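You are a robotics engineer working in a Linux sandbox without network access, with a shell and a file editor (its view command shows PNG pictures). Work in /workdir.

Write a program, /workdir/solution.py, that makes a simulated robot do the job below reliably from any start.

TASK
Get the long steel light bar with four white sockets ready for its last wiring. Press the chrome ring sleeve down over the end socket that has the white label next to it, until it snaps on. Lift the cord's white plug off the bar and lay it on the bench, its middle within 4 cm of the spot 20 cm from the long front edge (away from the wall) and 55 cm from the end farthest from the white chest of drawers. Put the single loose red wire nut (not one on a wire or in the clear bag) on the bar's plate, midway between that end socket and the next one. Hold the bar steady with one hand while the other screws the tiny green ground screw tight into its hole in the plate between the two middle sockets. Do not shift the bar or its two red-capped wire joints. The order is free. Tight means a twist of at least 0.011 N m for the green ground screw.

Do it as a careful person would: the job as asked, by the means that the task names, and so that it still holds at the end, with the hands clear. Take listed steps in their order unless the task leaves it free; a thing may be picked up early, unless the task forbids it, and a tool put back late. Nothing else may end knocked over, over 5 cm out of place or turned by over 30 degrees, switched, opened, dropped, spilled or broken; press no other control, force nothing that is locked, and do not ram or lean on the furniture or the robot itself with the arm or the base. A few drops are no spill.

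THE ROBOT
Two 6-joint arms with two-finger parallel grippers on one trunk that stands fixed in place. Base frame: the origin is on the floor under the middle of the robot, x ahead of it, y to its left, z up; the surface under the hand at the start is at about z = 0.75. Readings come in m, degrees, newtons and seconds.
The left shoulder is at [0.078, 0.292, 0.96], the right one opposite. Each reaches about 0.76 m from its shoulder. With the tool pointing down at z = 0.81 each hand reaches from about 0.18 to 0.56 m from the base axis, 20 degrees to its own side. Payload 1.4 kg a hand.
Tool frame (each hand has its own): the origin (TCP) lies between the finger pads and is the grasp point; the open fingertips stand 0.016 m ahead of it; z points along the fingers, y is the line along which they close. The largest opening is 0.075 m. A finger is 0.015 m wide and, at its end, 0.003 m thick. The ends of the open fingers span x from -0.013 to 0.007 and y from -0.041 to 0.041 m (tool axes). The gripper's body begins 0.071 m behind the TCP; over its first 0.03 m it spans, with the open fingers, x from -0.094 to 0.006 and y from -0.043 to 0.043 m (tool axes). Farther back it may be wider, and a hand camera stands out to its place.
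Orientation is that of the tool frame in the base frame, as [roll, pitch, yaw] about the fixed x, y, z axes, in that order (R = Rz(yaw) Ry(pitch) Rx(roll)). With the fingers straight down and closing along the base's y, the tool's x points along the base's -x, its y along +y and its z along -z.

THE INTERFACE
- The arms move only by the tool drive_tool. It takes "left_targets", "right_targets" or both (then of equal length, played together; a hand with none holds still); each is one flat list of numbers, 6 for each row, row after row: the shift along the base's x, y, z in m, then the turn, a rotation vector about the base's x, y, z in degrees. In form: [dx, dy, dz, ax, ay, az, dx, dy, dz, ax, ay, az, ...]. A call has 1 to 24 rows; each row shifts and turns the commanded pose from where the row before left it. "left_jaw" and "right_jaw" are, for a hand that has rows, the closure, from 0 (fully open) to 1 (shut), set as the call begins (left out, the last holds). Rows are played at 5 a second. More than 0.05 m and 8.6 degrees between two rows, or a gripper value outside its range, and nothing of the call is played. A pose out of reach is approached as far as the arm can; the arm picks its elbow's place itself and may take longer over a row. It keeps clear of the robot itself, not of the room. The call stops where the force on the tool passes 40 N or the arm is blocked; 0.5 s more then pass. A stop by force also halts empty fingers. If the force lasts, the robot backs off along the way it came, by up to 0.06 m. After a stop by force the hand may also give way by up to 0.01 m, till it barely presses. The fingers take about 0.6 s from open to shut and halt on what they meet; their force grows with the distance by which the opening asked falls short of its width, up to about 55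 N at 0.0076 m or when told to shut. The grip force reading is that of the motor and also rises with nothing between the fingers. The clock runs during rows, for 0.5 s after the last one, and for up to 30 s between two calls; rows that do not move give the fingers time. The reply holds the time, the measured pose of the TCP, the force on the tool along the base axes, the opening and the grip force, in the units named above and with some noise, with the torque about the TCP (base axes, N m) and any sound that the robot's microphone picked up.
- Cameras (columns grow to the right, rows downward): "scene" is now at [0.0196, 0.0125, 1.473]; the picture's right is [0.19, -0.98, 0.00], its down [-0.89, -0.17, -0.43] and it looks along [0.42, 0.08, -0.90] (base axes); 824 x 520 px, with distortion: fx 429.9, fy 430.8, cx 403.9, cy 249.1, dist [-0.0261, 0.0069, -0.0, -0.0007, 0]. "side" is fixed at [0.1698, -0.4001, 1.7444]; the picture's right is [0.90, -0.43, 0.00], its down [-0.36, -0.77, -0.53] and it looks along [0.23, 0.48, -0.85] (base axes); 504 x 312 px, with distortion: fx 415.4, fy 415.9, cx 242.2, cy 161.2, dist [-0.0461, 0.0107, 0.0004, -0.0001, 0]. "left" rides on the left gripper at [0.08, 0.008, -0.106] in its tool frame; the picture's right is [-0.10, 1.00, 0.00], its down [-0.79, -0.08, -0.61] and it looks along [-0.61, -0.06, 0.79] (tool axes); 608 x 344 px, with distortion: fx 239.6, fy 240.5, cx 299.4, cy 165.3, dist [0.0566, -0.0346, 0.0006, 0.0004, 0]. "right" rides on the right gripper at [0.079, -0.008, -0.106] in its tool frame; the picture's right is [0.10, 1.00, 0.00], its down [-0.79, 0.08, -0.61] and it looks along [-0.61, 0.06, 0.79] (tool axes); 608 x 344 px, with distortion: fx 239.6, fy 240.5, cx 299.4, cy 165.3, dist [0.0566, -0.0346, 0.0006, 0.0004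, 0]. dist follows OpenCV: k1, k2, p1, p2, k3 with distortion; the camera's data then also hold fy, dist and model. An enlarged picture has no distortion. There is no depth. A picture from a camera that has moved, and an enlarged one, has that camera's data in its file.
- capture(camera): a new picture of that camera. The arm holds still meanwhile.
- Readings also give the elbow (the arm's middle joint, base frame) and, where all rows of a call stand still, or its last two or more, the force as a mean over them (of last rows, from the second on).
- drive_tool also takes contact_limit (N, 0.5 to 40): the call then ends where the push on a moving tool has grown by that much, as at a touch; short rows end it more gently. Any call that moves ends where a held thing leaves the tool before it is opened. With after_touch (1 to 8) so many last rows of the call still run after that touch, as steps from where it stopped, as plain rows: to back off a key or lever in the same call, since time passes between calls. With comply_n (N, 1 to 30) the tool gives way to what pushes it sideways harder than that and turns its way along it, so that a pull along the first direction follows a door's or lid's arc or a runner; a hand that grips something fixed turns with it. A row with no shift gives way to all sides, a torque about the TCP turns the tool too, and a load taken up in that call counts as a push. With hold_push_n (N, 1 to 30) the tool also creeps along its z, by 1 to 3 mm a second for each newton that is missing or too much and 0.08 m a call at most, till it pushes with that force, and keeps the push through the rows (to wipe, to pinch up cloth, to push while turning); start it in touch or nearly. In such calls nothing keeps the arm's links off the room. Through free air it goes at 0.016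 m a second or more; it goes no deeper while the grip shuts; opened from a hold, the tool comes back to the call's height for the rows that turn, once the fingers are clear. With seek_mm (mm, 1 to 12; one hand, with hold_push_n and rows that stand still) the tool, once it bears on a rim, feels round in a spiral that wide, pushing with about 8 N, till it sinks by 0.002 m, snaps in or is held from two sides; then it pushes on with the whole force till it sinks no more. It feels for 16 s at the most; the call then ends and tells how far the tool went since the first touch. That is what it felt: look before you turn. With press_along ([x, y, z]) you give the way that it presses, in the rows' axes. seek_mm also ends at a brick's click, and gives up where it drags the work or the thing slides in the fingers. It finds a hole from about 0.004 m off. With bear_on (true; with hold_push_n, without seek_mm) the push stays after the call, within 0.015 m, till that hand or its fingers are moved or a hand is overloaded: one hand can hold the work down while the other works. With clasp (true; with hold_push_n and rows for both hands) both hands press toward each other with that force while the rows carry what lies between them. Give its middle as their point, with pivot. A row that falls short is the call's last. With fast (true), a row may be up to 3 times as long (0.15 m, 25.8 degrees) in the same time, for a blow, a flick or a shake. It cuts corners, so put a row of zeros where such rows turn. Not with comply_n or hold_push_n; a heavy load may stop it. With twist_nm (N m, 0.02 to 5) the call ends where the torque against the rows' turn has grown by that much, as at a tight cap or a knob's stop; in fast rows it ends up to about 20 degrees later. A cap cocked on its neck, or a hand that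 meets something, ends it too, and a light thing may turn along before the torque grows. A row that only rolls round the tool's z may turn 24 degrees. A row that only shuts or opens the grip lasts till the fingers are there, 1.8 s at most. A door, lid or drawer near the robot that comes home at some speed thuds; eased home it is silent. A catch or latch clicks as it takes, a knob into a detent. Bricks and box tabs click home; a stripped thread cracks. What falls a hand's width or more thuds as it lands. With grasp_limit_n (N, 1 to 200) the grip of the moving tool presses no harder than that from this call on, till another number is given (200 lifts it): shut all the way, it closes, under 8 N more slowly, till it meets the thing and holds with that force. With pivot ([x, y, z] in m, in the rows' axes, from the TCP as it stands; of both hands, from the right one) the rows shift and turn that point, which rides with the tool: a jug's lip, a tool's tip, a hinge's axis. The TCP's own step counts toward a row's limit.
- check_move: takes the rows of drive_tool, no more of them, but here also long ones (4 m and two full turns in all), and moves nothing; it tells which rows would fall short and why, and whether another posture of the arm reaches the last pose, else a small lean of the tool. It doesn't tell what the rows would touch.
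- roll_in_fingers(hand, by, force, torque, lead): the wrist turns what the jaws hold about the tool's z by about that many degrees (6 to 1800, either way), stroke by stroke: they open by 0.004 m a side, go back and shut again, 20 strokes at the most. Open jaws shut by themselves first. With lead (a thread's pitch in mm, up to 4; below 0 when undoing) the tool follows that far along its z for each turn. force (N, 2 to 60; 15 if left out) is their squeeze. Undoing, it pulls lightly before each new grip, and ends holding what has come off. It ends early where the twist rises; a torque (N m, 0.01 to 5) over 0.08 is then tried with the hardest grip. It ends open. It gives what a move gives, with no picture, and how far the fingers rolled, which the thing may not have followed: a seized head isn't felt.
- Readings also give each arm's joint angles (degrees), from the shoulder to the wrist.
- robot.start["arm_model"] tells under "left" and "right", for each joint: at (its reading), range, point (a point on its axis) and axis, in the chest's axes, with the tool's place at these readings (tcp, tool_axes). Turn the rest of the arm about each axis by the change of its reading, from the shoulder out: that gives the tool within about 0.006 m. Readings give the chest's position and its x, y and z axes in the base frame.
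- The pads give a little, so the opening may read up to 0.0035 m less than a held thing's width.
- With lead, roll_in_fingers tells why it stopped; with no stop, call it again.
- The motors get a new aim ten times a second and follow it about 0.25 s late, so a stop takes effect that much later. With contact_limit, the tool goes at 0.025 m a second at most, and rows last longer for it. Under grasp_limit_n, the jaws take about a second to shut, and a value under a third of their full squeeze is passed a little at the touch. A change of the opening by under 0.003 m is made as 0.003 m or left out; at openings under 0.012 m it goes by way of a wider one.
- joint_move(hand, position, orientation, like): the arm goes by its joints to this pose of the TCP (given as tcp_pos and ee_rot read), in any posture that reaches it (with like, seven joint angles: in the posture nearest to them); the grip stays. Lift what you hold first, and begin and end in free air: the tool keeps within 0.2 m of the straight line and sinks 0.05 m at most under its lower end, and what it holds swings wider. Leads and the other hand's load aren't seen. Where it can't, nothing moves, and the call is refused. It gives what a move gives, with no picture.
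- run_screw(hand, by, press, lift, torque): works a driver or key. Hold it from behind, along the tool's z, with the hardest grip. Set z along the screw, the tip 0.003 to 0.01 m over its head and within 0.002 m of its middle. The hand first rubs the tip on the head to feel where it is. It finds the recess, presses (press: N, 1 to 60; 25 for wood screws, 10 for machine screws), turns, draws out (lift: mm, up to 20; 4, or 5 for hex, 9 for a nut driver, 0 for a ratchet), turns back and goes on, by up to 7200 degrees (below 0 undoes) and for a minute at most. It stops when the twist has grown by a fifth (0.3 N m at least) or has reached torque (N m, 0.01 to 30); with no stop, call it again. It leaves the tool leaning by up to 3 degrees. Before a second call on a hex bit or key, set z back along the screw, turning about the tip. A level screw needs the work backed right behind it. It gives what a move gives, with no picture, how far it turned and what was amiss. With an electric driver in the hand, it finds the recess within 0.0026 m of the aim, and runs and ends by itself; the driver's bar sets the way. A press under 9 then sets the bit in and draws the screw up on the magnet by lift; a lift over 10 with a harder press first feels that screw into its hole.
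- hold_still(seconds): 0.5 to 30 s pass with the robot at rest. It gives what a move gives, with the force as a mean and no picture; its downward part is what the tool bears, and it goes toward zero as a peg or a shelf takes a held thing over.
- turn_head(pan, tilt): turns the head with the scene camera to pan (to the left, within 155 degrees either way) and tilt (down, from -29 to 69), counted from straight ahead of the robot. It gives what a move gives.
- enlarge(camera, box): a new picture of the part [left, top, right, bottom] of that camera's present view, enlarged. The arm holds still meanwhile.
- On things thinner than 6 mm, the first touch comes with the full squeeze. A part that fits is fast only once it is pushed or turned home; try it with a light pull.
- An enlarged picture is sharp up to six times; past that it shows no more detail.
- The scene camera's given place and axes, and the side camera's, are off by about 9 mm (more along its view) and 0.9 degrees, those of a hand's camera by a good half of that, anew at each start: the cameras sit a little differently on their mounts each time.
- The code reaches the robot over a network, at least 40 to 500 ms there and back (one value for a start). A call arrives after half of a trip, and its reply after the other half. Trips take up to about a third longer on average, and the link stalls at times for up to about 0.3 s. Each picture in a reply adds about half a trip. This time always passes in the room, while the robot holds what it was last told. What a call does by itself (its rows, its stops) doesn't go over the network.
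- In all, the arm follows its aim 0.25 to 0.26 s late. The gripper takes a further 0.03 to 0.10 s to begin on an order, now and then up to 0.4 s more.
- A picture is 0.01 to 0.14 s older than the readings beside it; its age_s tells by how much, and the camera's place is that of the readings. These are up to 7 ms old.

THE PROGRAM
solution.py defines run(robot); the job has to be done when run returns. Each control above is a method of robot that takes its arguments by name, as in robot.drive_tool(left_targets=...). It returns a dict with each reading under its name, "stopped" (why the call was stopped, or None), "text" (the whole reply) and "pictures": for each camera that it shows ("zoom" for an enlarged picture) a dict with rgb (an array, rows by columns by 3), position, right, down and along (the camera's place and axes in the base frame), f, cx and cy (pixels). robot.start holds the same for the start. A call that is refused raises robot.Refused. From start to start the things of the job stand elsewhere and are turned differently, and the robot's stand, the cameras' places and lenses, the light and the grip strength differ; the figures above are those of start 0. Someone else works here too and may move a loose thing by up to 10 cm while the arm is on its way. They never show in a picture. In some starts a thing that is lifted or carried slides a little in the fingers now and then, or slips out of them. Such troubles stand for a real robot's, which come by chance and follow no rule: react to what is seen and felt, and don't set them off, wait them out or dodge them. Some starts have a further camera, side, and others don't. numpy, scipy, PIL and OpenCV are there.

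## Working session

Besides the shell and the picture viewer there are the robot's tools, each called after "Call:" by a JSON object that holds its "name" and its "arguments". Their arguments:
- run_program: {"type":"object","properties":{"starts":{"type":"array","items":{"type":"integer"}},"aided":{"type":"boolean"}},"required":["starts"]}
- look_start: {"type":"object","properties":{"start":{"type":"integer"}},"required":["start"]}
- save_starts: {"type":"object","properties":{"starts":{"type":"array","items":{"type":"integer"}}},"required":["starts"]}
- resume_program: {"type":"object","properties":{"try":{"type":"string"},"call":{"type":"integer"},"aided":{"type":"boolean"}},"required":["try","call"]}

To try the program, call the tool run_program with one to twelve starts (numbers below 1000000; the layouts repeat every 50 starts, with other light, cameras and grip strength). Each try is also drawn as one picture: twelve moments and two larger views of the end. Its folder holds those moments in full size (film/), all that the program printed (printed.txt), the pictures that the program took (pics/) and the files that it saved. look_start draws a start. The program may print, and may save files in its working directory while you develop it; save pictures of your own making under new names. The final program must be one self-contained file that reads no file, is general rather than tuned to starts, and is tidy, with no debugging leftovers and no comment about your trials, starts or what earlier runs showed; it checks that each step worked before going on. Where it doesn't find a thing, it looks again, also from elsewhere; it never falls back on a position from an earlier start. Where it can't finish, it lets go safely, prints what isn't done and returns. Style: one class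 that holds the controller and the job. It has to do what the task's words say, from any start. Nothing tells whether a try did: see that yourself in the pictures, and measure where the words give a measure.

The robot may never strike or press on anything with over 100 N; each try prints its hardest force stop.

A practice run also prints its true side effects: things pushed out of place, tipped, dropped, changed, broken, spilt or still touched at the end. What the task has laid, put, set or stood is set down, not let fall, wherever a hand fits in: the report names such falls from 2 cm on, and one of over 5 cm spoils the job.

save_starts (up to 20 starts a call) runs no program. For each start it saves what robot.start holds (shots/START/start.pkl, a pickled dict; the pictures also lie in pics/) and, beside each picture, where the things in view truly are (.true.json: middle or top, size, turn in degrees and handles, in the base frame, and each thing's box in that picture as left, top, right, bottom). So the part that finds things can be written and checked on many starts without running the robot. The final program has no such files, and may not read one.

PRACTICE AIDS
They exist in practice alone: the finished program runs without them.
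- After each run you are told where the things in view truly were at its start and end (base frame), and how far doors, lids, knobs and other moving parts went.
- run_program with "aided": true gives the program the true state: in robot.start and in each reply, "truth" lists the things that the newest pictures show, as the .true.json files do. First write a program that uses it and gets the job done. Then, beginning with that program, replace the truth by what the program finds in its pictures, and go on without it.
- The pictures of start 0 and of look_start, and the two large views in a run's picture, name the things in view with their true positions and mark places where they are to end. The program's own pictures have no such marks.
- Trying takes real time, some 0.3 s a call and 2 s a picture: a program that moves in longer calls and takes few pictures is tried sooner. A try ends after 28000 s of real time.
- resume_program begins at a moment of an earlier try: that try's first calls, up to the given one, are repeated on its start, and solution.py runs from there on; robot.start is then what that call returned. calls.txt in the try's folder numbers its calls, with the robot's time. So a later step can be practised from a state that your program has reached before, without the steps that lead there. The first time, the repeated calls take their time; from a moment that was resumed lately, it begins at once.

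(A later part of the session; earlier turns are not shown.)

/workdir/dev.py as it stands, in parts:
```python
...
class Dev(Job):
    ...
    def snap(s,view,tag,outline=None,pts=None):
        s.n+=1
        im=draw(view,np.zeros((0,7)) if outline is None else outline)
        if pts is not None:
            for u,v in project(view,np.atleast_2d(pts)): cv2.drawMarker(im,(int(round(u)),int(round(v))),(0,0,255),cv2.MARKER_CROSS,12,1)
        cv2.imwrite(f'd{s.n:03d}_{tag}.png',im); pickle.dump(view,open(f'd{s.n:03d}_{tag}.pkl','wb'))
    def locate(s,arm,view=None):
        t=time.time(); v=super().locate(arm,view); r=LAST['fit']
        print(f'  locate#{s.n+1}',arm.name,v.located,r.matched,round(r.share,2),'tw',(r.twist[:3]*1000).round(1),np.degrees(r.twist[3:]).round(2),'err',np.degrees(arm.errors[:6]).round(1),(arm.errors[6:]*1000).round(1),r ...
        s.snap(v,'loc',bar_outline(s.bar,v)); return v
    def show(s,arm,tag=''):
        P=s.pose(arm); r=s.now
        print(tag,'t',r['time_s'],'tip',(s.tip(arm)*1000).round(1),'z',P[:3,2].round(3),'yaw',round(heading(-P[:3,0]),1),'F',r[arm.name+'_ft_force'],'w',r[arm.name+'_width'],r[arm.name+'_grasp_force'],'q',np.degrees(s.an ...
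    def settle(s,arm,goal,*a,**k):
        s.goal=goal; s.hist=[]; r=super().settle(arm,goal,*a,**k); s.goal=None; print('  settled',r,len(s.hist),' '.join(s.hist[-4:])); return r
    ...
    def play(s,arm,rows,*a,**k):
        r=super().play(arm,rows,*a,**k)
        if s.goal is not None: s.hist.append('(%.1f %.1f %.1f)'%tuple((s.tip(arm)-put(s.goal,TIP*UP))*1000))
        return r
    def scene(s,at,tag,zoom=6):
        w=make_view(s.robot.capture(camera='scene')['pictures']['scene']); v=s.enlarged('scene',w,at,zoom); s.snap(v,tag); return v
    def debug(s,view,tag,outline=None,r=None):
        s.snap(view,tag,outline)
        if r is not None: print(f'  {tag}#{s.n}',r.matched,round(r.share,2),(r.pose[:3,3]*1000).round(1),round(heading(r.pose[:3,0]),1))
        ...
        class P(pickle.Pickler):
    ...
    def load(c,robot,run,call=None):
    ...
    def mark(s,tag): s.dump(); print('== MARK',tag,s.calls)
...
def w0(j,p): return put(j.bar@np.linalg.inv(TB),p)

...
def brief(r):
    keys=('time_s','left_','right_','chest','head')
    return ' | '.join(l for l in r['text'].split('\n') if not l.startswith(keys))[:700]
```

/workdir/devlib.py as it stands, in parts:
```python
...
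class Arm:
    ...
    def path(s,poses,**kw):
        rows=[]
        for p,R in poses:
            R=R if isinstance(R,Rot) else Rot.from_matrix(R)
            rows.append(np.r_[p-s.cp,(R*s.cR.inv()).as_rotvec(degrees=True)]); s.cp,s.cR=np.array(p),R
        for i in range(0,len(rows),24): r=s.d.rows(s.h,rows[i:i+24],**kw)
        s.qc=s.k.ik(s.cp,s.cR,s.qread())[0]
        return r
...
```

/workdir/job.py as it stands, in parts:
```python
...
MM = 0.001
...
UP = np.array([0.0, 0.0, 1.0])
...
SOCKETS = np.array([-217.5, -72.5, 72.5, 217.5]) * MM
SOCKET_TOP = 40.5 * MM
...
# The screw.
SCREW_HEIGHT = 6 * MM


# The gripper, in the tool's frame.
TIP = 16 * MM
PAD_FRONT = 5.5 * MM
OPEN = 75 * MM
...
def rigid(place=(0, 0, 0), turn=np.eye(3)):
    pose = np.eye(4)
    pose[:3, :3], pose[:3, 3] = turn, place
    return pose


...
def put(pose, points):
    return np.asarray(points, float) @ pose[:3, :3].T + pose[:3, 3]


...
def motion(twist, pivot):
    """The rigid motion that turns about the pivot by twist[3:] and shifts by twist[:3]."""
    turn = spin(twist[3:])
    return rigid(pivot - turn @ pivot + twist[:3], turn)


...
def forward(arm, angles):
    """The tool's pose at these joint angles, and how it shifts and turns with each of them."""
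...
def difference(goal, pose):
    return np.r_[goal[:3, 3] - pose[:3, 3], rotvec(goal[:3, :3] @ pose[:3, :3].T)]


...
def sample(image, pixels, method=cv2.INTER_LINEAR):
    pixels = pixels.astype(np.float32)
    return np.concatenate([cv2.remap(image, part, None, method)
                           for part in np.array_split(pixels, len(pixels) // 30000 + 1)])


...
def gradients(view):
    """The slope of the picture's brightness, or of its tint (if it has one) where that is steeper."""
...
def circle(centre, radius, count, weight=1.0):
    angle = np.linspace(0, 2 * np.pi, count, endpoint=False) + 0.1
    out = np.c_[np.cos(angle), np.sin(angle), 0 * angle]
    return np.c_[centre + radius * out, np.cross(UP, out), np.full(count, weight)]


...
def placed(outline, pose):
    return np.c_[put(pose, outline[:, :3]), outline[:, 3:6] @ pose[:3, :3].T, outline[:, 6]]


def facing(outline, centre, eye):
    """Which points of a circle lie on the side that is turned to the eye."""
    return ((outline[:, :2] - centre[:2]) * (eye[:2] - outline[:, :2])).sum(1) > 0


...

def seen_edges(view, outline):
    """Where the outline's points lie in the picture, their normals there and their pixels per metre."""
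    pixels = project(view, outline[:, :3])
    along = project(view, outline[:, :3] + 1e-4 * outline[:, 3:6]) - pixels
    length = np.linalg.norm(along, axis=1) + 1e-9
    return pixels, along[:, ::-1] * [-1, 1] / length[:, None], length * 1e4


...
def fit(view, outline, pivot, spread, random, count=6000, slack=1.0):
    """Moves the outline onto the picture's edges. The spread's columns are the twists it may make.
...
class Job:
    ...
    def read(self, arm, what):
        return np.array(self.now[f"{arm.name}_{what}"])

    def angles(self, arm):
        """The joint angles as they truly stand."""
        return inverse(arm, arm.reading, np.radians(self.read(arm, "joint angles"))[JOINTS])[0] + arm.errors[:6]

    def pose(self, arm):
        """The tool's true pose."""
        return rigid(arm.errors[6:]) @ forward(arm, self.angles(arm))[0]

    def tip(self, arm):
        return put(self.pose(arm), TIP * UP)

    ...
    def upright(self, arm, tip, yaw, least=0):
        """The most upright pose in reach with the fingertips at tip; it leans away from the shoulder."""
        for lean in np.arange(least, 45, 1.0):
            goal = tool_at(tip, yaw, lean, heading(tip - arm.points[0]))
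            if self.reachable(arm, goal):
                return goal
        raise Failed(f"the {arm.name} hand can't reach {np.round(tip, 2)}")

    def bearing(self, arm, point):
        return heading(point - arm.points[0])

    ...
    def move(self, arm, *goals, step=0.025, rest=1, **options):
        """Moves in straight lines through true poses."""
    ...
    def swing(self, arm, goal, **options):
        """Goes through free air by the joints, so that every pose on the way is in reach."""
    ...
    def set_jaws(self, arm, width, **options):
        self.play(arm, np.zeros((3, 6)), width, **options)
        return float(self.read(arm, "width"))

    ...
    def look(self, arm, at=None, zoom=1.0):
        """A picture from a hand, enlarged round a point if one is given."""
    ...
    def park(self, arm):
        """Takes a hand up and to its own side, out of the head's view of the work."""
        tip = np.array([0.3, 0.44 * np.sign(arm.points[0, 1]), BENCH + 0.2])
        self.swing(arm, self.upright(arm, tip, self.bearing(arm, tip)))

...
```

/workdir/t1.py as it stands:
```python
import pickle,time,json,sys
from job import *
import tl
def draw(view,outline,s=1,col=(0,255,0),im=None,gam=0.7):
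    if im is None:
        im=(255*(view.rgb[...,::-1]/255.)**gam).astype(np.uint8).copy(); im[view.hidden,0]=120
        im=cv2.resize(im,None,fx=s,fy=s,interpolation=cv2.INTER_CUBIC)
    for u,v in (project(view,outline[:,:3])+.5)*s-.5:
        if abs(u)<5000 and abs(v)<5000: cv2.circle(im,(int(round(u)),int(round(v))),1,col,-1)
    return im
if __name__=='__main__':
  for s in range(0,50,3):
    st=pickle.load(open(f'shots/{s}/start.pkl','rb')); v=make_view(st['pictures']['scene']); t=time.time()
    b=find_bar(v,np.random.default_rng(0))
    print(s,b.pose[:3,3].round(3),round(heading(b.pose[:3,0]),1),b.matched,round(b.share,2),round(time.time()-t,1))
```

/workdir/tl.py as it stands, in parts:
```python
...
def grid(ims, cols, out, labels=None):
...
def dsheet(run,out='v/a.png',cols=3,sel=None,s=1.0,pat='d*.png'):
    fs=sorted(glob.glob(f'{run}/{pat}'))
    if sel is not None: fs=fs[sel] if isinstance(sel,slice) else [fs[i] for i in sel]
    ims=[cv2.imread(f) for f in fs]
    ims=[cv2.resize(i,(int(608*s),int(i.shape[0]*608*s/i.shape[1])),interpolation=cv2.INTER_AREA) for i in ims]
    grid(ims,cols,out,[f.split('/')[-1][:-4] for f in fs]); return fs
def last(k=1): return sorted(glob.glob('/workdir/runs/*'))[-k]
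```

Call:
{"name": "resume_program", "arguments": {"try": "runs/013_start0", "call": 13, "aided": true}}

```text
start 0: the program ran to its end; ended at 64 s after 18 calls; force stops 0; side effects: none; picture: runs/028_start0/film.png
truly, at the start (base frame, m): fourth lampholder middle [0.529, -0.147, 0.767], turned to 0.0 degrees (shut -2.0, open 2.0); extension cord plug middle [0.506, -0.038, 0.76], turned -121.0 degrees; bench top top [0.46, -0.11, 0.75], turned -90.0 degrees; spare wire nut middle [0.312, -0.083, 0.762], turned -38.0 degrees; light bar last gap top [0.514, -0.076, 0.752], turned -84.0 degrees; vanity light bar middle [0.507, 0.069, 0.76], turned -84.0 degrees; wire nut middle [0.428, 0.068, 0.757], turned -127.0 degrees; black wire splice middle [0.437, 0.062, 0.757], turned -127.0 degrees; wire nut middle [0.418, 0.044, 0.757], turned -152.0 degrees; white wire splice middle [0.423, 0.035, 0.757], turned -152.0 degrees; second lampholder middle [0.499, 0.142, 0.767], turned to 0.0 degrees (shut -2.0, open 2.0); white lead middle [0.494, 0.016, 0.78]; black lead middle [0.501, 0.012, 0.784]; live cord tail middle [0.447, 0.001, 0.753]; plug-in lampholder middle [0.49, -0.645, 0.803], turned -90.0 degrees; neutral cord tail middle [0.431, -0.015, 0.753]
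truly, at the end (base frame, m): fourth lampholder middle [0.529, -0.147, 0.767], turned to 0.0 degrees (shut -2.0, open 2.0); extension cord plug middle [0.506, -0.038, 0.76], turned -121.0 degrees; bench top top [0.46, -0.11, 0.75], turned -90.0 degrees; spare wire nut middle [0.312, -0.083, 0.762], turned -38.0 degrees; light bar last gap top [0.514, -0.076, 0.752], turned -84.0 degrees; vanity light bar middle [0.507, 0.069, 0.76], turned -84.0 degrees; chrome socket sleeve middle [0.57, -0.25, 0.761], turned -90.0 degrees; mounting crossbar middle [0.625, -0.141, 0.751], turned -111.0 degrees; extension cord middle [0.442, -0.062, 0.754]; split cord end middle [0.438, -0.062, 0.752], turned -90.0 degrees; globe bulb middle [0.473, 0.451, 0.791], turned -92.0 degrees; third lampholder middle [0.514, -0.003, 0.767], turned to 0.0 degrees (shut -2.0, open 2.0); blister pack lid middle [0.509, 0.421, 0.812], turned -2.0 degrees; globe bulb middle [0.509, 0.391, 0.791], turned 88.0 degrees; black lead middle [0.501, 0.012, 0.784]; bulb blister pack middle [0.509, 0.421, 0.771], turned -2.0 degrees
truly, parts that move: fourth lampholder turns from -2 (shut) to 2 (open) degrees: 0 at the start, 0 to 0 on the way, 0 at the end; second lampholder turns from -2 (shut) to 2 (open) degrees: 0 at the start, 0 to 0 on the way, 0 at the end; first lampholder turns from -2 (shut) to 2 (open) degrees: 0 at the start, 0 to 0 on the way, 0 at the end; third lampholder turns from -2 (shut) to 2 (open) degrees: 0 at the start, 0 to 0 on the way, 0 at the end; test button slides from 0 (shut) to 3 (open) mm: -0 at the start, -0 to -0 on the way, -0 at the end
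[ 0.5896 -0.2355  0.75  ] 6.9625773150675805
  locate#3 right True 99 0.73 tw [-4.1  0.  -2.2] [-0.01  0.2   0.15] err [ 0.8  0.1 -0.1 -0.1  0.9 -4.6] [16.1 11.8  1.4] 1.2
 t 40.5 tip [ 593.  -235.7  863. ] z [ 0.216  0.029 -0.976] yaw -0.2 F [-6.1, -0.5, -1.1] w 0.075 0.1 q [ 5. 65. 27. 75. 89.  5.] None
[([0.57, -0.25, 0.761], -90.0, 0)]
  locate#5 right False 6 0.86 tw [ 0.4 -4.1  0.9] [-0.18  0.07 -0.16] err [ 0.8  0.1 -0.1 -0.1  0.9 -4.6] [16.1 11.8  1.4] 1.3
 t 46.2 tip [ 586.8 -234.8  832.2] z [ 0.083  0.013 -0.996] yaw -59.9 F [-9.1, -0.1, -1.1] w 0.075 0.1 q [ 1. 65. 34. 75. 89. 61.] None
[([0.57, -0.25, 0.761], -90.0, 0)]
  locate#7 right False 0 0.0 tw [-1.2 -9.9  0.6] [-0.28  1.68 -1.2 ] err [ 0.8  0.1 -0.1 -0.1  0.9 -4.6] [16.1 11.8  1.4] 1.0
 t 50.1 tip [ 593.6 -234.   808.9] z [ 0.018  0.005 -1.   ] yaw -79.9 F [0.3, -0.1, 1.4] w 0.075 0.0 q [ 1. 71. 30. 79. 90. 81.] None
[([0.57, -0.25, 0.761], -90.0, 0)]
  locate#9 right True 52 0.84 tw [ 0.4  1.5 -1.1] [ 0.13 -0.37  0.28] err [ 0.9 -0.   0.1  0.2  1.  -4.3] [17.7 10.3  2.4] 2.4
 t 60.7 tip [ 585.5 -242.8  800.5] z [ 0.059 -0.008 -0.998] yaw 69.0 F [5.8, 1.3, -0.2] w 0.075 0.1 q [ 10.  68.  37.  72.  91. -59.] None
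[([0.57, -0.25, 0.761], -90.0, 0)]
-120 []
-90 [0, 8, 0, 4]
-60 [1, 13, 0, 9]
-30 [4, 17, 0, 14]
0 [6, 19, 3, 17]
30 [5, 18, 3, 17]
60 [2, 16, 1, 15]
90 [0, 11, 0, 11]
120 []
== MARK end 31
```

```bash
cd /workdir; python -c "
import tl
print(tl.dsheet(tl.last(),cols=2,pat='d*_sleeve.png',s=1.15))"
```

```text
['/workdir/runs/028_start0/d004_sleeve.png', '/workdir/runs/028_start0/d006_sleeve.png', '/workdir/runs/028_start0/d008_sleeve.png', '/workdir/runs/028_start0/d010_sleeve.png']
```

View /workdir/v/a.png

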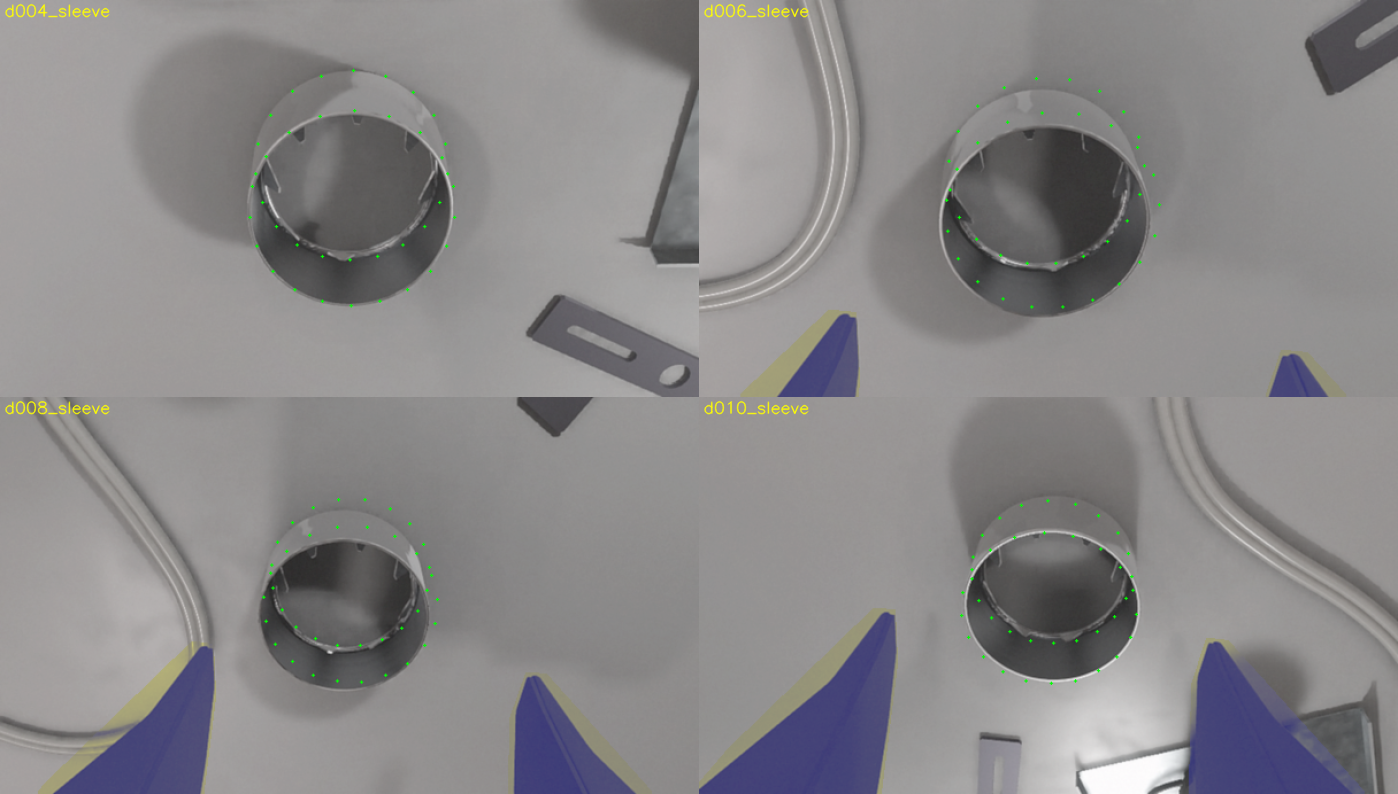

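```bash
cd /workdir; cat > t6.py <<'E'
import pickle,glob
from job import *
from t1 import draw
import tl
def sleeve_outline(pose, view):
    """The edges of the sleeve; the pose is that of the middle of its lower end."""
    eye, foot = put(np.linalg.inv(pose), view.pose[:3, 3]), np.zeros(3)
    outside, inside = circle(foot, 25 * MM, 60), circle(foot + 1.5 * MM * UP, 22.8 * MM, 60, 0.5)
    top = circle(foot + 22 * MM * UP, 24.2 * MM, 70)
    return placed(np.vstack([top, circle(foot + 22 * MM * UP, 25 * MM, 70,0.7), outside[facing(outside, foot, eye)], inside[~facing(inside, foot, eye)]]), pose)
ims=[]; rnd=np.random.default_rng(0)
for f in sorted(glob.glob('runs/028_start0/d*_sleeve.pkl')):
    v=pickle.load(open(f,'rb')); P=rigid([0.5896,-0.2355,0.75])
    r=fit(v,sleeve_outline(P,v),P[:3,3],np.diag([4,4,3,10,10,1])*MM,rnd,slack=1.5); P=r.motion@P
    print(r.matched,round(r.share,2),P[:3,3].round(4))
    sl=gradients(v); eye=v.pose[:3,3]
    # radial profiles
    for name,z,side in (('top near',22,1),('top far',22,-1),('foot near',0,1),('foot far',0,-1)):
        out=[]
        for rad in np.arange(21,26.5,.25):
            c=circle(np.array([0,0,z*MM]),rad*MM,120); c=placed(c,P); fa=((c[:,:2]-P[:2,3])@(eye-P[:3,3])[:2])*side>0; c=c[fa]
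            px,n,_=seen_edges(v,c); out.append(np.abs((sample(sl,px[None])[0]*n).sum(1)).mean())
        print('  ',name,' '.join('%2d'%(100*o) for o in out))
    ims.append(draw(v,sleeve_outline(P,v),1.15))
print('            ',' '.join('%2d'%r if r%1==0 else ' .' for r in np.arange(21,26.5,.25)))
tl.grid(ims,2,'v/a.png')
E
python t6.py
```

```text
162 0.81 [ 0.5898 -0.2361  0.7502]
   top near 14 16 14 14 11 11 12 13 14 16 18 48 94 112 72 12 44 33 12  5  4  4
   top far  2  1  1  2  2  3  4  4  4  6 20 51 83 92 75 52 44 32 14  4  1  1
   foot near 18 16 13  9 13 15 13 13 12  9 10 11  9  7 12 27 34 21  9  8  7  6
   foot far 23 40 56 64 51 28 38 55 70 76 70 51 32 31 32 27 20 15 15 14 14 15
156 0.79 [ 0.5898 -0.2388  0.75  ]
   top near  9 10 10 11 10 11  9  9  8 10 15 47 102 120 82 53 43 29 13  5  4  4
   top far  2  2  2  2  2  2  2  2  3  4 13 39 72 80 61 39 49 40 19  5  2  1
   foot near 16 16 16 15 16 16 17 15 13 12 13 14 15 13 16 28 34 26 10  9  9  7
   foot far 16 33 52 65 67 51 34 43 63 82 82 63 41 32 27 25 19 16 14 14 14 13
128 0.64 [ 0.5887 -0.2394  0.7499]
   top near 15 14 13 14 15 15 14 12 12 13 27 55 82 93 89 74 46 19 13 11  9  9
   top far  3  3  2  3  3  4  4  4  4  8 19 37 55 67 71 67 57 43 25 11  4  2
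   foot near 19 19 18 17 17 16 14 13 11 10 10 11 13 16 22 34 39 33 19 10  8  8
   foot far 15 26 37 42 43 43 36 34 52 75 82 72 54 38 27 28 28 25 21 18 16 15
157 0.78 [ 0.5882 -0.2369  0.7508]
   top near 13 14 15 15 16 16 15 15 14 14 35 110 184 180 77 31 67 50 29 20 12  7
   top far  2  2  2  2  2  2  2  2  4 12 46 108 176 205 172 96 43 23 30 23 12  4
   foot near 16 17 18 15 14 15 13 13 13 12 11  8  8  9 11 18 25 26 17  7  5  7
   foot far 25 41 50 51 45 47 53 53 50 46 42 43 40 41 40 42 39 33 27 23 19 17
             21  .  .  . 22  .  .  . 23  .  .  . 24  .  .  . 25  .  .  . 26  .
```

```bash
cd /workdir; python - <<'E'
s=open('job.py').read()
new='''def sleeve_outline(pose, view):
    """The edges of the sleeve; the pose is that of the middle of its lower end."""
    eye, foot = put(np.linalg.inv(pose), view.pose[:3, 3]), np.zeros(3)
    outside, lip = circle(foot, SLEEVE_RADIUS, 60), circle(1.5 * MM * UP, SLEEVE_RADIUS - 2.2 * MM, 60, 0.5)
    rim = [circle(SLEEVE_HEIGHT * UP, SLEEVE_RADIUS - wall, 70, weight) for wall, weight in ((0.8 * MM, 1), (0, 0.7))]
    return placed(np.vstack([*rim, outside[facing(outside, foot, eye)], lip[~facing(lip, foot, eye)]]), pose)


def seen_edges('''
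s=s.replace('def seen_edges(',new,1)
s=s.replace('''SCREW_HEIGHT = 6 * MM

''','''SCREW_HEIGHT = 6 * MM

SLEEVE_RADIUS = 25 * MM
SLEEVE_HEIGHT = 22 * MM
''',1)
open('job.py','w').write(s)
E
cat > solution.py <<'E'
import sys
sys.path.insert(0,'/workdir')
from dev import *
def run(robot):
    j=Dev.load(robot,'/workdir/runs/013_start0/state.pkl'); L=j.left; R=j.right
    j.park(L)
    S=rigid(w0(j,[0.57,-0.25,0.75])); s=S[:3,3]; yaw=j.bearing(R,s); lean=8
    def meas(S,tilt=10):
        v=j.look(R,S[:3,3]+.01*UP,2.2)
        r=fit(v,sleeve_outline(S,v),S[:3,3]+.01*UP,np.diag([4,4,3,tilt,tilt,1])*MM,j.random,slack=1.5); r.pose=r.motion@S
        j.debug(v,'sleeve',sleeve_outline(r.pose,v),r); return r.pose
    j.swing(R,j.upright(R,s+[0,0,.06],yaw,lean),width=OPEN); j.locate(R); S=meas(S); s=S[:3,3]
    j.move(R,j.upright(R,s+[0,0,.018],yaw,lean),step=.01); S=meas(S); s=S[:3,3]
    j.settle(R,j.upright(R,s+[0,0,.007],yaw,lean),1.5*MM,2*MM)
    j.play(R,np.zeros((6,6)),0,grasp_limit_n=25); j.show(R)
    held=np.linalg.inv(j.pose(R))@S
    j.move(R,j.upright(R,s+[0,0,.075],yaw,lean),step=.01)
    held2=np.linalg.inv(j.pose(R))@meas(j.pose(R)@held,50); print('held',difference(held2,held)); held=held2
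    top=put(j.bar,[SOCKETS[3],0,SOCKET_TOP])
    def goal(z): return rigid(top+z*UP)@np.linalg.inv(held)
    def rel(): P=j.pose(R)@held; return ((P[:3,3]-top)*1000).round(1),P[:2,2].round(3)
    j.move(R,goal(.02)); j.locate(R); print(rel())
    j.settle(R,goal(.008),1*MM,3*MM); j.locate(R); print(rel())
    j.mark('over socket')
    log=[]; cmd=j.angles(R)-R.errors[:6]
    for k in range(22):
        e=difference(goal(0),j.pose(R)); d=np.r_[np.clip(.5*e[:2],-MM,MM),-2*MM,0,0,0]
        r=j.play(R,[d/4]*4+[np.zeros(6)]*2); print(k,j.calls,*rel(),r['right_mean force'],r['right_width'],brief(r).split('|')[1:] or '')
        if r['right_mean force'][2]>3: break
    j.locate(R); print(rel()); meas(j.pose(R)@held,50)
    j.mark('touch')
E
```

```text
(no output)
```

Call:
{"name": "resume_program", "arguments": {"try": "runs/013_start0", "call": 13}}

```text
start 0: the program ran to its end; ended at 112 s after 43 calls; force stops 0; side effects: sleeve is still touched; picture: runs/029_start0/film.png
truly, at the start (base frame, m): fourth lampholder middle [0.529, -0.147, 0.767], turned to 0.0 degrees (shut -2.0, open 2.0); extension cord plug middle [0.506, -0.038, 0.76], turned -121.0 degrees; bench top top [0.46, -0.11, 0.75], turned -90.0 degrees; spare wire nut middle [0.312, -0.083, 0.762], turned -38.0 degrees; light bar last gap top [0.514, -0.076, 0.752], turned -84.0 degrees; vanity light bar middle [0.507, 0.069, 0.76], turned -84.0 degrees; wire nut middle [0.428, 0.068, 0.757], turned -127.0 degrees; black wire splice middle [0.437, 0.062, 0.757], turned -127.0 degrees; wire nut middle [0.418, 0.044, 0.757], turned -152.0 degrees; white wire splice middle [0.423, 0.035, 0.757], turned -152.0 degrees; second lampholder middle [0.499, 0.142, 0.767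], turned to 0.0 degrees (shut -2.0, open 2.0); white lead middle [0.494, 0.016, 0.78]; black lead middle [0.501, 0.012, 0.784]; live cord tail middle [0.447, 0.001, 0.753]; plug-in lampholder middle [0.49, -0.645, 0.803], turned -90.0 degrees; neutral cord tail middle [0.431, -0.015, 0.753]
truly, at the end (base frame, m): fourth lampholder middle [0.529, -0.147, 0.767], turned to -0.0 degrees (shut -2.0, open 2.0); extension cord plug middle [0.506, -0.038, 0.76], turned -121.0 degrees; bench top top [0.46, -0.11, 0.75], turned -90.0 degrees; spare wire nut middle [0.312, -0.083, 0.762], turned -38.0 degrees; light bar last gap top [0.514, -0.076, 0.752], turned -84.0 degrees; vanity light bar middle [0.507, 0.069, 0.76], turned -84.0 degrees; chrome socket sleeve middle [0.529, -0.147, 0.782], turned -91.0 degrees; mounting crossbar middle [0.625, -0.141, 0.751], turned -111.0 degrees; extension cord middle [0.442, -0.062, 0.754]; split cord end middle [0.438, -0.062, 0.752], turned -90.0 degrees; third lampholder middle [0.514, -0.003, 0.767], turned to -0.0 degrees (shut -2.0, open 2.0); black lead middle [0.501, 0.012, 0.784]; white lead middle [0.494, 0.016, 0.78]; neutral cord tail middle [0.431, -0.015, 0.753]; live cord tail middle [0.447, 0.001, 0.753]; wire nut middle [0.418, 0.044, 0.757], turned -152.0 degrees
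truly, parts that move: fourth lampholder turns from -2 (shut) to 2 (open) degrees: 0 at the start, 0 to 0 on the way, -0 at the end; second lampholder turns from -2 (shut) to 2 (open) degrees: 0 at the start, 0 to 0 on the way, 0 at the end; first lampholder turns from -2 (shut) to 2 (open) degrees: 0 at the start, 0 to 0 on the way, 0 at the end; third lampholder turns from -2 (shut) to 2 (open) degrees: 0 at the start, 0 to 0 on the way, -0 at the end; test button slides from 0 (shut) to 3 (open) mm: -0 at the start, -0 to -0 on the way, -0 at the end
589.8 -235.8  750.6] 0.0
  settled True 3 (-0.4 0.1 4.1) (0.7 -0.3 3.6) (-0.9 0.0 -1.8)
 t 53.4 tip [ 589.7 -235.7  756.1] z [ 0.141  0.019 -0.99 ] yaw 7.1 F [3.0, -0.3, 2.3] w 0.049 20.7 q [ 6. 73. 35. 64. 90. -1.] None
  sleeve#6 82 0.53 [ 587.2 -235.6  810.4] 0.0
held [ 0.0003  0.0001 -0.0009 -0.0005  0.0138  0.0001]
  locate#7 right True 197 0.57 tw [0.2 0.6 1.5] [-0.06 -0.4  -0.2 ] err [ 0.9  0.1 -0.1 -0.2  0.9 -4.8] [15.9 12.1 -0.3] 2.3
(array([ 0.3, -0. , 15.9]), array([ 0.008, -0.001]))
  settled True 4 (-2.1 -0.3 3.5) (-0.9 -0.6 2.8) (-0.9 -0.6 2.7) (-1.0 -0.2 2.7)
  locate#8 right True 194 0.57 tw [-0.3 -0.2 -0.4] [-0.04 -0.06 -0.06] err [ 0.9  0.1 -0.1 -0.1  0.8 -4.9] [16.4 12.3 -0.1] 1.3
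(array([-0.5, -0.3, 11.4]), array([ 0.009, -0.002]))
== MARK over socket 32
0 33 [ 1.2  0.7 11.6] [ 0.004 -0.004] [-5.15, -1.3, -0.6] 0.049 
1 34 [ 1.9  1.  10.7] [ 0.    -0.005] [3.97, 1.38, 0.68] 0.049 
2 35 [1.1 0.4 7.4] [ 0.002 -0.004] [5.78, 1.35, 0.19] 0.049 
3 36 [-1.4 -1.   1.6] [ 0.011 -0.002] [6.45, 1.95, -0.37] 0.049 
4 37 [ 0.2 -0.2  2. ] [ 0.004 -0.004] [1.88, 0.43, 0.0] 0.049 
5 38 [0.3 0.  0.1] [ 0.004 -0.004] [3.56, 0.76, 0.49] 0.049 
6 39 [0.9 0.1 0.1] [ 0.    -0.005] [3.51, 1.29, 0.46] 0.049 
7 40 [-0.4 -0.4 -3. ] [ 0.006 -0.004] [-0.32, -0.11, 0.28] 0.049 
8 41 [-0.3 -0.4 -4.6] [ 0.004 -0.004] [0.01, -0.23, -0.22] 0.049 
9 42 [ 0.3  0.3 -5.7] [ 0.    -0.005] [4.27, 1.22, 0.56] 0.049 
10 43 [ 0.6  0.5 -6. ] [-0.001 -0.006] [-0.08, -0.16, 0.31] 0.049 
11 44 [ 0.3  0.7 -9.3] [-0.001 -0.006] [3.31, 1.24, 0.45] 0.049 
12 45 [ 1.8  0.6 -8.9] [-0.005 -0.006] [-8.27, -2.26, 0.05] 0.049 
13 46 [ -0.1  -0.1 -12.7] [-0.001 -0.006] [4.44, 1.35, 0.41] 0.049 
14 47 [  0.    0.7 -13.6] [-0.003 -0.006] [2.97, 0.46, 0.92] 0.049 
15 48 [ -0.2  -0.1 -16.2] [-0.003 -0.006] [-0.05, -0.34, 0.77] 0.049 
16 49 [  0.5   0.3 -17.3] [-0.005 -0.006] [2.57, 1.04, 1.18] 0.049 
17 50 [ -0.1   0.3 -19. ] [-0.005 -0.007] [-3.14, -1.09, 0.44] 0.049 
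18 51 [ -0.1   0.4 -19.2] [-0.005 -0.007] [-2.23, -0.57, 0.72] 0.049 
19 52 [  0.9   0.7 -19.7] [-0.008 -0.007] [-4.2, -1.47, 2.84] 0.049 [' heard: snap']
20 53 [  1.1  -0.2 -19.9] [-0.007 -0.007] [4.9, 1.62, 3.0] 0.049 
21 54 [  1.1  -0.1 -19.9] [-0.007 -0.007] [4.69, 1.68, 3.55] 0.049 
  locate#9 right True 172 0.59 tw [ 0.2 -0.9 -0.5] [ 0.06 -0.12 -0.1 ] err [ 1.   0.  -0.2  0.2  0.9 -4.9] [17.  12.4 -0.3] 1.9
(array([  0.8,   0.3, -19.1]), array([-0.006, -0.005]))
  sleeve#10 94 0.6 [ 547.8 -132.7  770.6] 0.0
== MARK touch 56
```

```bash
cd /workdir; head -12 runs/029_start0/printed.txt | cut -c1-160; python -c "
import tl
print(tl.dsheet(tl.last(),cols=2,sel=[3,5,6,7]))"
```

```text
  locate#3 right True 99 0.6 tw [-4.5 -1.  -1.8] [0.14 0.64 0.15] err [ 1.  -0.  -0.2 -0.3  1.1 -4.5] [15.1 11.6 -0.5] 1.9
  sleeve#4 160 0.8 [ 590.2 -235.3  749.6] -0.0
  sleeve#5 113 0.57 [ 589.8 -235.8  750.6] 0.0
  settled True 3 (-0.4 0.1 4.1) (0.7 -0.3 3.6) (-0.9 0.0 -1.8)
 t 53.4 tip [ 589.7 -235.7  756.1] z [ 0.141  0.019 -0.99 ] yaw 7.1 F [3.0, -0.3, 2.3] w 0.049 20.7 q [ 6. 73. 35. 64. 90. -1.] None
  sleeve#6 82 0.53 [ 587.2 -235.6  810.4] 0.0
held [ 0.0003  0.0001 -0.0009 -0.0005  0.0138  0.0001]
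  locate#7 right True 197 0.57 tw [0.2 0.6 1.5] [-0.06 -0.4  -0.2 ] err [ 0.9  0.1 -0.1 -0.2  0.9 -4.8] [15.9 12.1 -0.3] 2.3
(array([ 0.3, -0. , 15.9]), array([ 0.008, -0.001]))
  settled True 4 (-2.1 -0.3 3.5) (-0.9 -0.6 2.8) (-0.9 -0.6 2.7) (-1.0 -0.2 2.7)
  locate#8 right True 194 0.57 tw [-0.3 -0.2 -0.4] [-0.04 -0.06 -0.06] err [ 0.9  0.1 -0.1 -0.1  0.8 -4.9] [16.4 12.3 -0.1] 1.3
(array([-0.5, -0.3, 11.4]), array([ 0.009, -0.002]))
['/workdir/runs/029_start0/d006_sleeve.png', '/workdir/runs/029_start0/d008_loc.png', '/workdir/runs/029_start0/d009_loc.png', '/workdir/runs/029_start0/d010_sleeve.png']
```

View /workdir/v/a.png

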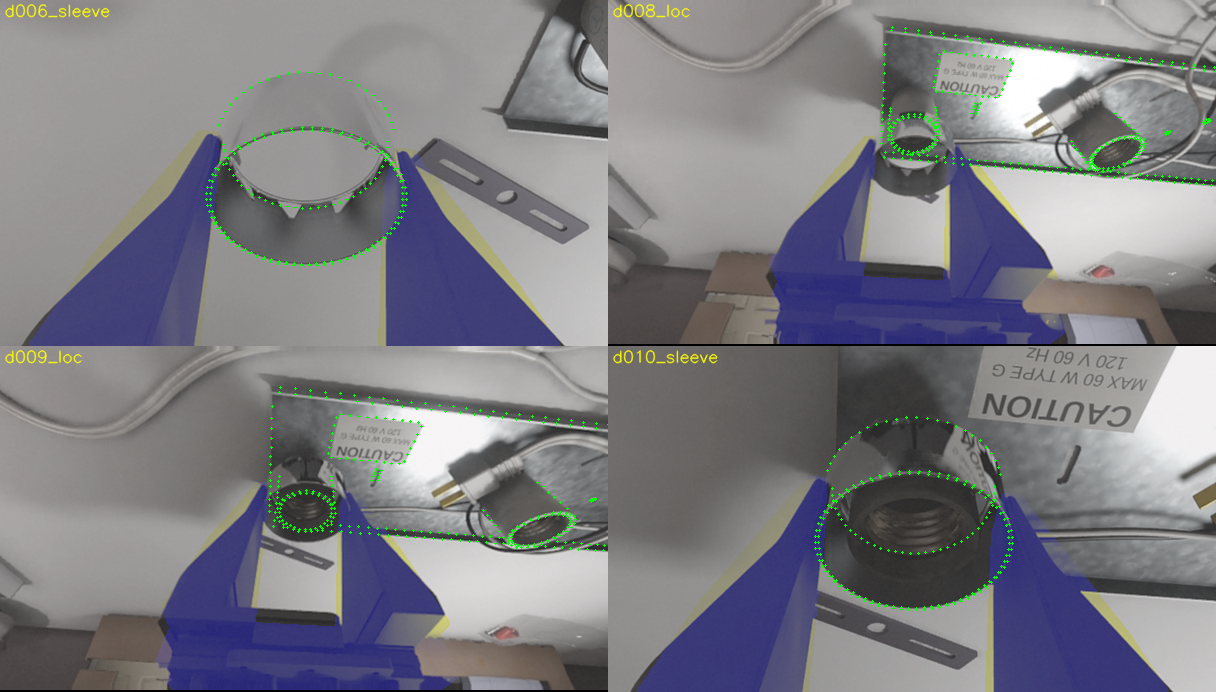

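```bash
cd /workdir
cat > solution.py <<'E'
import sys
sys.path.insert(0,'/workdir')
from dev import *
def run(robot):
    j=Dev.load(robot,29,56); L=j.left; R=j.right
    q0=j.angles(R)-R.errors[:6]; J=forward(R,q0)[1]; K=np.array([80,80,80,40,10,10.]); t0=j.tip(R); P0=j.pose(R)
    cmd=q0.copy(); log=[]
    def push(F):
        nonlocal cmd
        new=q0+J.T@np.array([0,0,-F,0,0,0])/K
        d=difference(forward(R,new)[0],forward(R,cmd)[0]); cmd=new
        r=j.play(R,[d/6]*6+[np.zeros(6)]*3)
        q=j.angles(R)-R.errors[:6]; tau=J.T@np.r_[r['right_mean force'],r['right_wrist_torque']]
        print(F,(difference(j.pose(R),P0)*[1e3,1e3,1e3,57,57,57]).round(1),r['right_mean force'],'lag',np.degrees(cmd-q).round(1)[1:4],tau.round(1)[1:4],brief(r).split('|')[1:] or '')
    for F in (4,8,12,16,20,24,12,0,-4,-8,-12,-3): push(F)
    print(j.set_jaws(R,OPEN))
    j.move(R,rigid([0,0,.07])@j.pose(R),step=.01); j.locate(R)
E
```

```text
(no output)
```

Call:
{"name": "resume_program", "arguments": {"try": "runs/029_start0", "call": 56}}

```text
start 0: the program ran to its end; ended at 148 s after 15 calls; force stops 0; side effects: sleeve tipped; picture: runs/030_start0/film.png
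truly, at the start (base frame, m): fourth lampholder middle [0.529, -0.147, 0.767], turned to 0.0 degrees (shut -2.0, open 2.0); extension cord plug middle [0.506, -0.038, 0.76], turned -121.0 degrees; bench top top [0.46, -0.11, 0.75], turned -90.0 degrees; spare wire nut middle [0.312, -0.083, 0.762], turned -38.0 degrees; light bar last gap top [0.514, -0.076, 0.752], turned -84.0 degrees; vanity light bar middle [0.507, 0.069, 0.76], turned -84.0 degrees; wire nut middle [0.428, 0.068, 0.757], turned -127.0 degrees; black wire splice middle [0.437, 0.062, 0.757], turned -127.0 degrees; wire nut middle [0.418, 0.044, 0.757], turned -152.0 degrees; white wire splice middle [0.423, 0.035, 0.757], turned -152.0 degrees; second lampholder middle [0.499, 0.142, 0.767], turned to 0.0 degrees (shut -2.0, open 2.0); white lead middle [0.494, 0.016, 0.78]; black lead middle [0.501, 0.012, 0.784]; live cord tail middle [0.447, 0.001, 0.753]; plug-in lampholder middle [0.49, -0.645, 0.803], turned -90.0 degrees; neutral cord tail middle [0.431, -0.015, 0.753]
truly, at the end (base frame, m): fourth lampholder middle [0.528, -0.152, 0.767], turned to -0.3 degrees (shut -2.0, open 2.0); extension cord plug middle [0.507, -0.041, 0.76], turned -119.0 degrees; bench top top [0.46, -0.11, 0.75], turned -90.0 degrees; spare wire nut middle [0.312, -0.083, 0.762], turned -38.0 degrees; light bar last gap top [0.514, -0.081, 0.752], turned -85.0 degrees; vanity light bar middle [0.509, 0.064, 0.76], turned -85.0 degrees; chrome socket sleeve middle [0.538, -0.143, 0.785], turned -76.0 degrees; mounting crossbar middle [0.625, -0.141, 0.751], turned -111.0 degrees; extension cord middle [0.442, -0.063, 0.754]; split cord end middle [0.439, -0.063, 0.752], turned -92.0 degrees; third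 lampholder middle [0.515, -0.008, 0.767], turned to -0.0 degrees (shut -2.0, open 2.0); black lead middle [0.503, 0.008, 0.784]; white lead middle [0.496, 0.012, 0.781]; neutral cord tail middle [0.433, -0.016, 0.753]; live cord tail middle [0.45, 0.0, 0.753]; white wire splice middle [0.427, 0.035, 0.757], turned -155.0 degrees
truly, parts that move: fourth lampholder turns from -2 (shut) to 2 (open) degrees: 0 at the start, -0.3 to 0 on the way, -0.3 at the end; second lampholder turns from -2 (shut) to 2 (open) degrees: 0 at the start, 0 to 0 on the way, 0 at the end; first lampholder turns from -2 (shut) to 2 (open) degrees: 0 at the start, 0 to 0 on the way, 0 at the end; third lampholder turns from -2 (shut) to 2 (open) degrees: 0 at the start, 0 to 0 on the way, -0 at the end; test button slides from 0 (shut) to 3 (open) mm: -0 at the start, -0 to -0 on the way, -0 at the end
4 [-0.5 -0.2 -0.7 -0.2 -0.1  0.1] [6.48, 2.12, 7.35] lag [ 1.6 -0.   0.4] [-4.5 -3.6 -1.5] 
8 [-0.6 -0.3 -1.6 -0.2 -0.1  0.2] [-3.42, -0.69, 10.21] lag [3.  0.5 0.6] [-4.3 -1.5  0.9] 
12 [-0.7 -0.4 -2.3 -0.5  0.1  0.3] [-2.81, -0.62, 14.24] lag [ 3.8  2.1 -0.2] [-6.3 -2.6  0.8] 
16 [-0.8 -1.1 -4.5 -0.6  0.2  0.5] [-3.91, -0.94, 16.12] lag [ 4.9  2.7 -0.1] [-7.  -2.7  1.1] 
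20 [ -1.9  -1.7 -20.9  -0.9   0.6   1.2] [0.52, 0.74, 16.53] lag [4.8 2.5 1.8] [-7.9 -4.1  0. ] 
24 [ -2.7  -1.3 -25.1  -1.    0.9   1.1] [4.21, 1.46, 18.88] lag [5.5 3.3 1.9] [-9.6 -5.7 -0.8] 
12 [ -2.3  -0.6 -22.9  -0.7   0.6   1.2] [-3.34, -1.02, 7.94] lag [2.  0.8 2.4] [-3.2 -1.   0.9] 
0 [ -4.   -0.6 -20.6  -0.5   1.    0.7] [1.86, 0.58, -3.16] lag [-1.8 -1.2  1.9] [ 1.1  0.1 -0.6] 
-4 [ -5.1  -1.2 -18.3  -0.5   1.1   0.6] [-2.1, -0.05, -5.18] lag [-2.7 -2.3  1.8] [2.8 1.8 0.4] 
-8 [-3.8 -2.  -8.7 -1.   0.5  0.5] [3.67, 1.38, -6.2] lag [-3.1 -2.7  1. ] [ 2.4  0.5 -0.9] 
-12 [ 0.6 -4.2  3.  -1.7 -0.8  0.5] [3.43, 1.38, -6.58] lag [-3.3 -2.9  0.5] [ 2.7  0.7 -0.8] 
-3 [ 2.4  0.6  1.   0.2 -1.3  0.5] [-3.91, -1.63, 0.08] lag [ 0.1 -2.5  2.2] [0.6 1.1 1. ] [' heard: pop']
0.0748
  locate#11 right True 193 0.52 tw [-0.6 -3.9  0.6] [-0.14  0.14 -0.84] err [ 1.3  0.2 -0.1 -0.3  0.7 -5.4] [17.2 13.5  1.3] 2.0
```

```bash
cd /workdir; ls runs/030_start0/film; grep -n . runs/030_start0/calls.txt | tail -15 | tr '\n' ';'; python -c "
import cv2; im=cv2.imread('runs/030_start0/film.png'); print(im.shape)"
```

```text
00_30s.png
01_41s.png
02_46s.png
03_59s.png
04_71s.png
05_83s.png
06_89s.png
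07_101s.png
08_115s.png
09_131s.png
10_138s.png
11_148s.png
57:57 114.8 s drive_tool;58:58 117.4 s drive_tool;59:59 120.0 s drive_tool;60:60 122.7 s drive_tool;61:61 125.3 s drive_tool;62:62 127.9 s drive_tool;63:63 130.5 s drive_tool;64:64 133.1 s drive_tool;65:65 135.8 s drive_tool;66:66 138.3 s drive_tool;67:67 140.9 s drive_tool;68:68 143.5 s drive_tool;69:69 145.1 s drive_tool;70:70 147.5 s drive_tool;71:71 147.8 s capture;(1000, 1280, 3)
```

View /workdir/runs/030_start0/film.png

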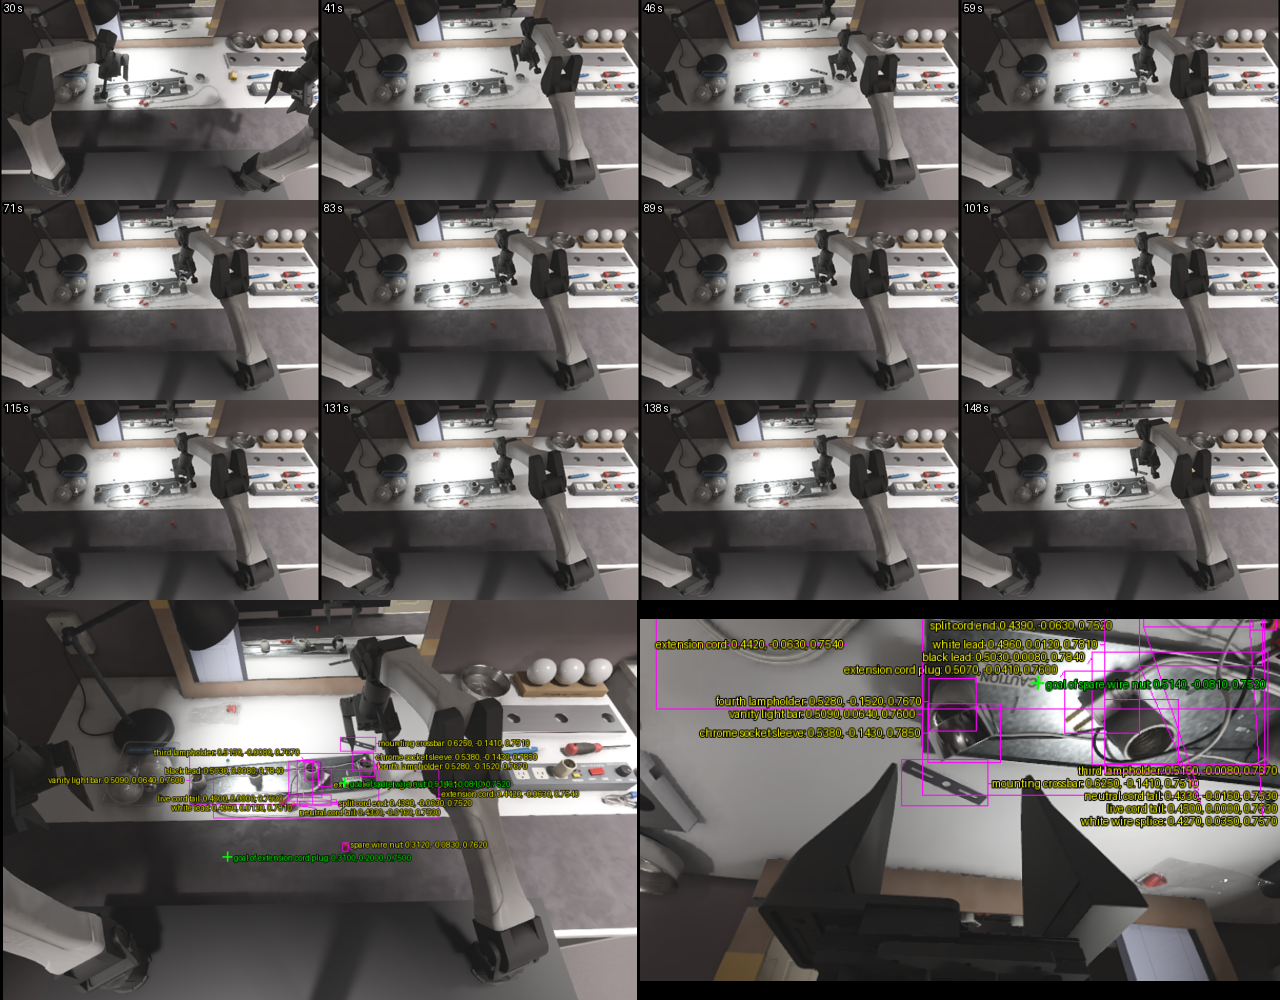

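```bash
cd /workdir
cat > solution.py <<'E'
import sys
sys.path.insert(0,'/workdir')
from dev import *
def run(robot):
    j=Dev.load(robot,'/workdir/runs/013_start0/state.pkl'); L=j.left; R=j.right
    p=w0(j,[0.506,-0.038,0.76])
    for arm,yaw,lean,off in ((L,-31,30,[0,0,.09]),(L,-70,28,[0,0,.08]),(R,-31,15,[0,0,.08]),(R,40,25,[0.02,0,.08]),(R,100,25,[0,0,.08])):
        if arm is R and yaw==-31: j.park(L)
        j.swing(arm,j.upright(arm,p+off,yaw,lean),width=OPEN); j.locate(arm)
        j.snap(j.look(arm,p,3),'plug',pts=p)
        if yaw==100: j.snap(j.look(arm,p+[-.03,.05,.01],1.6),'leads')
    j.park(R)
    j.scene(p+[-.05,.05,0],'scene',2.5)
    j.mark('end')
E
```

```text
(no output)
```

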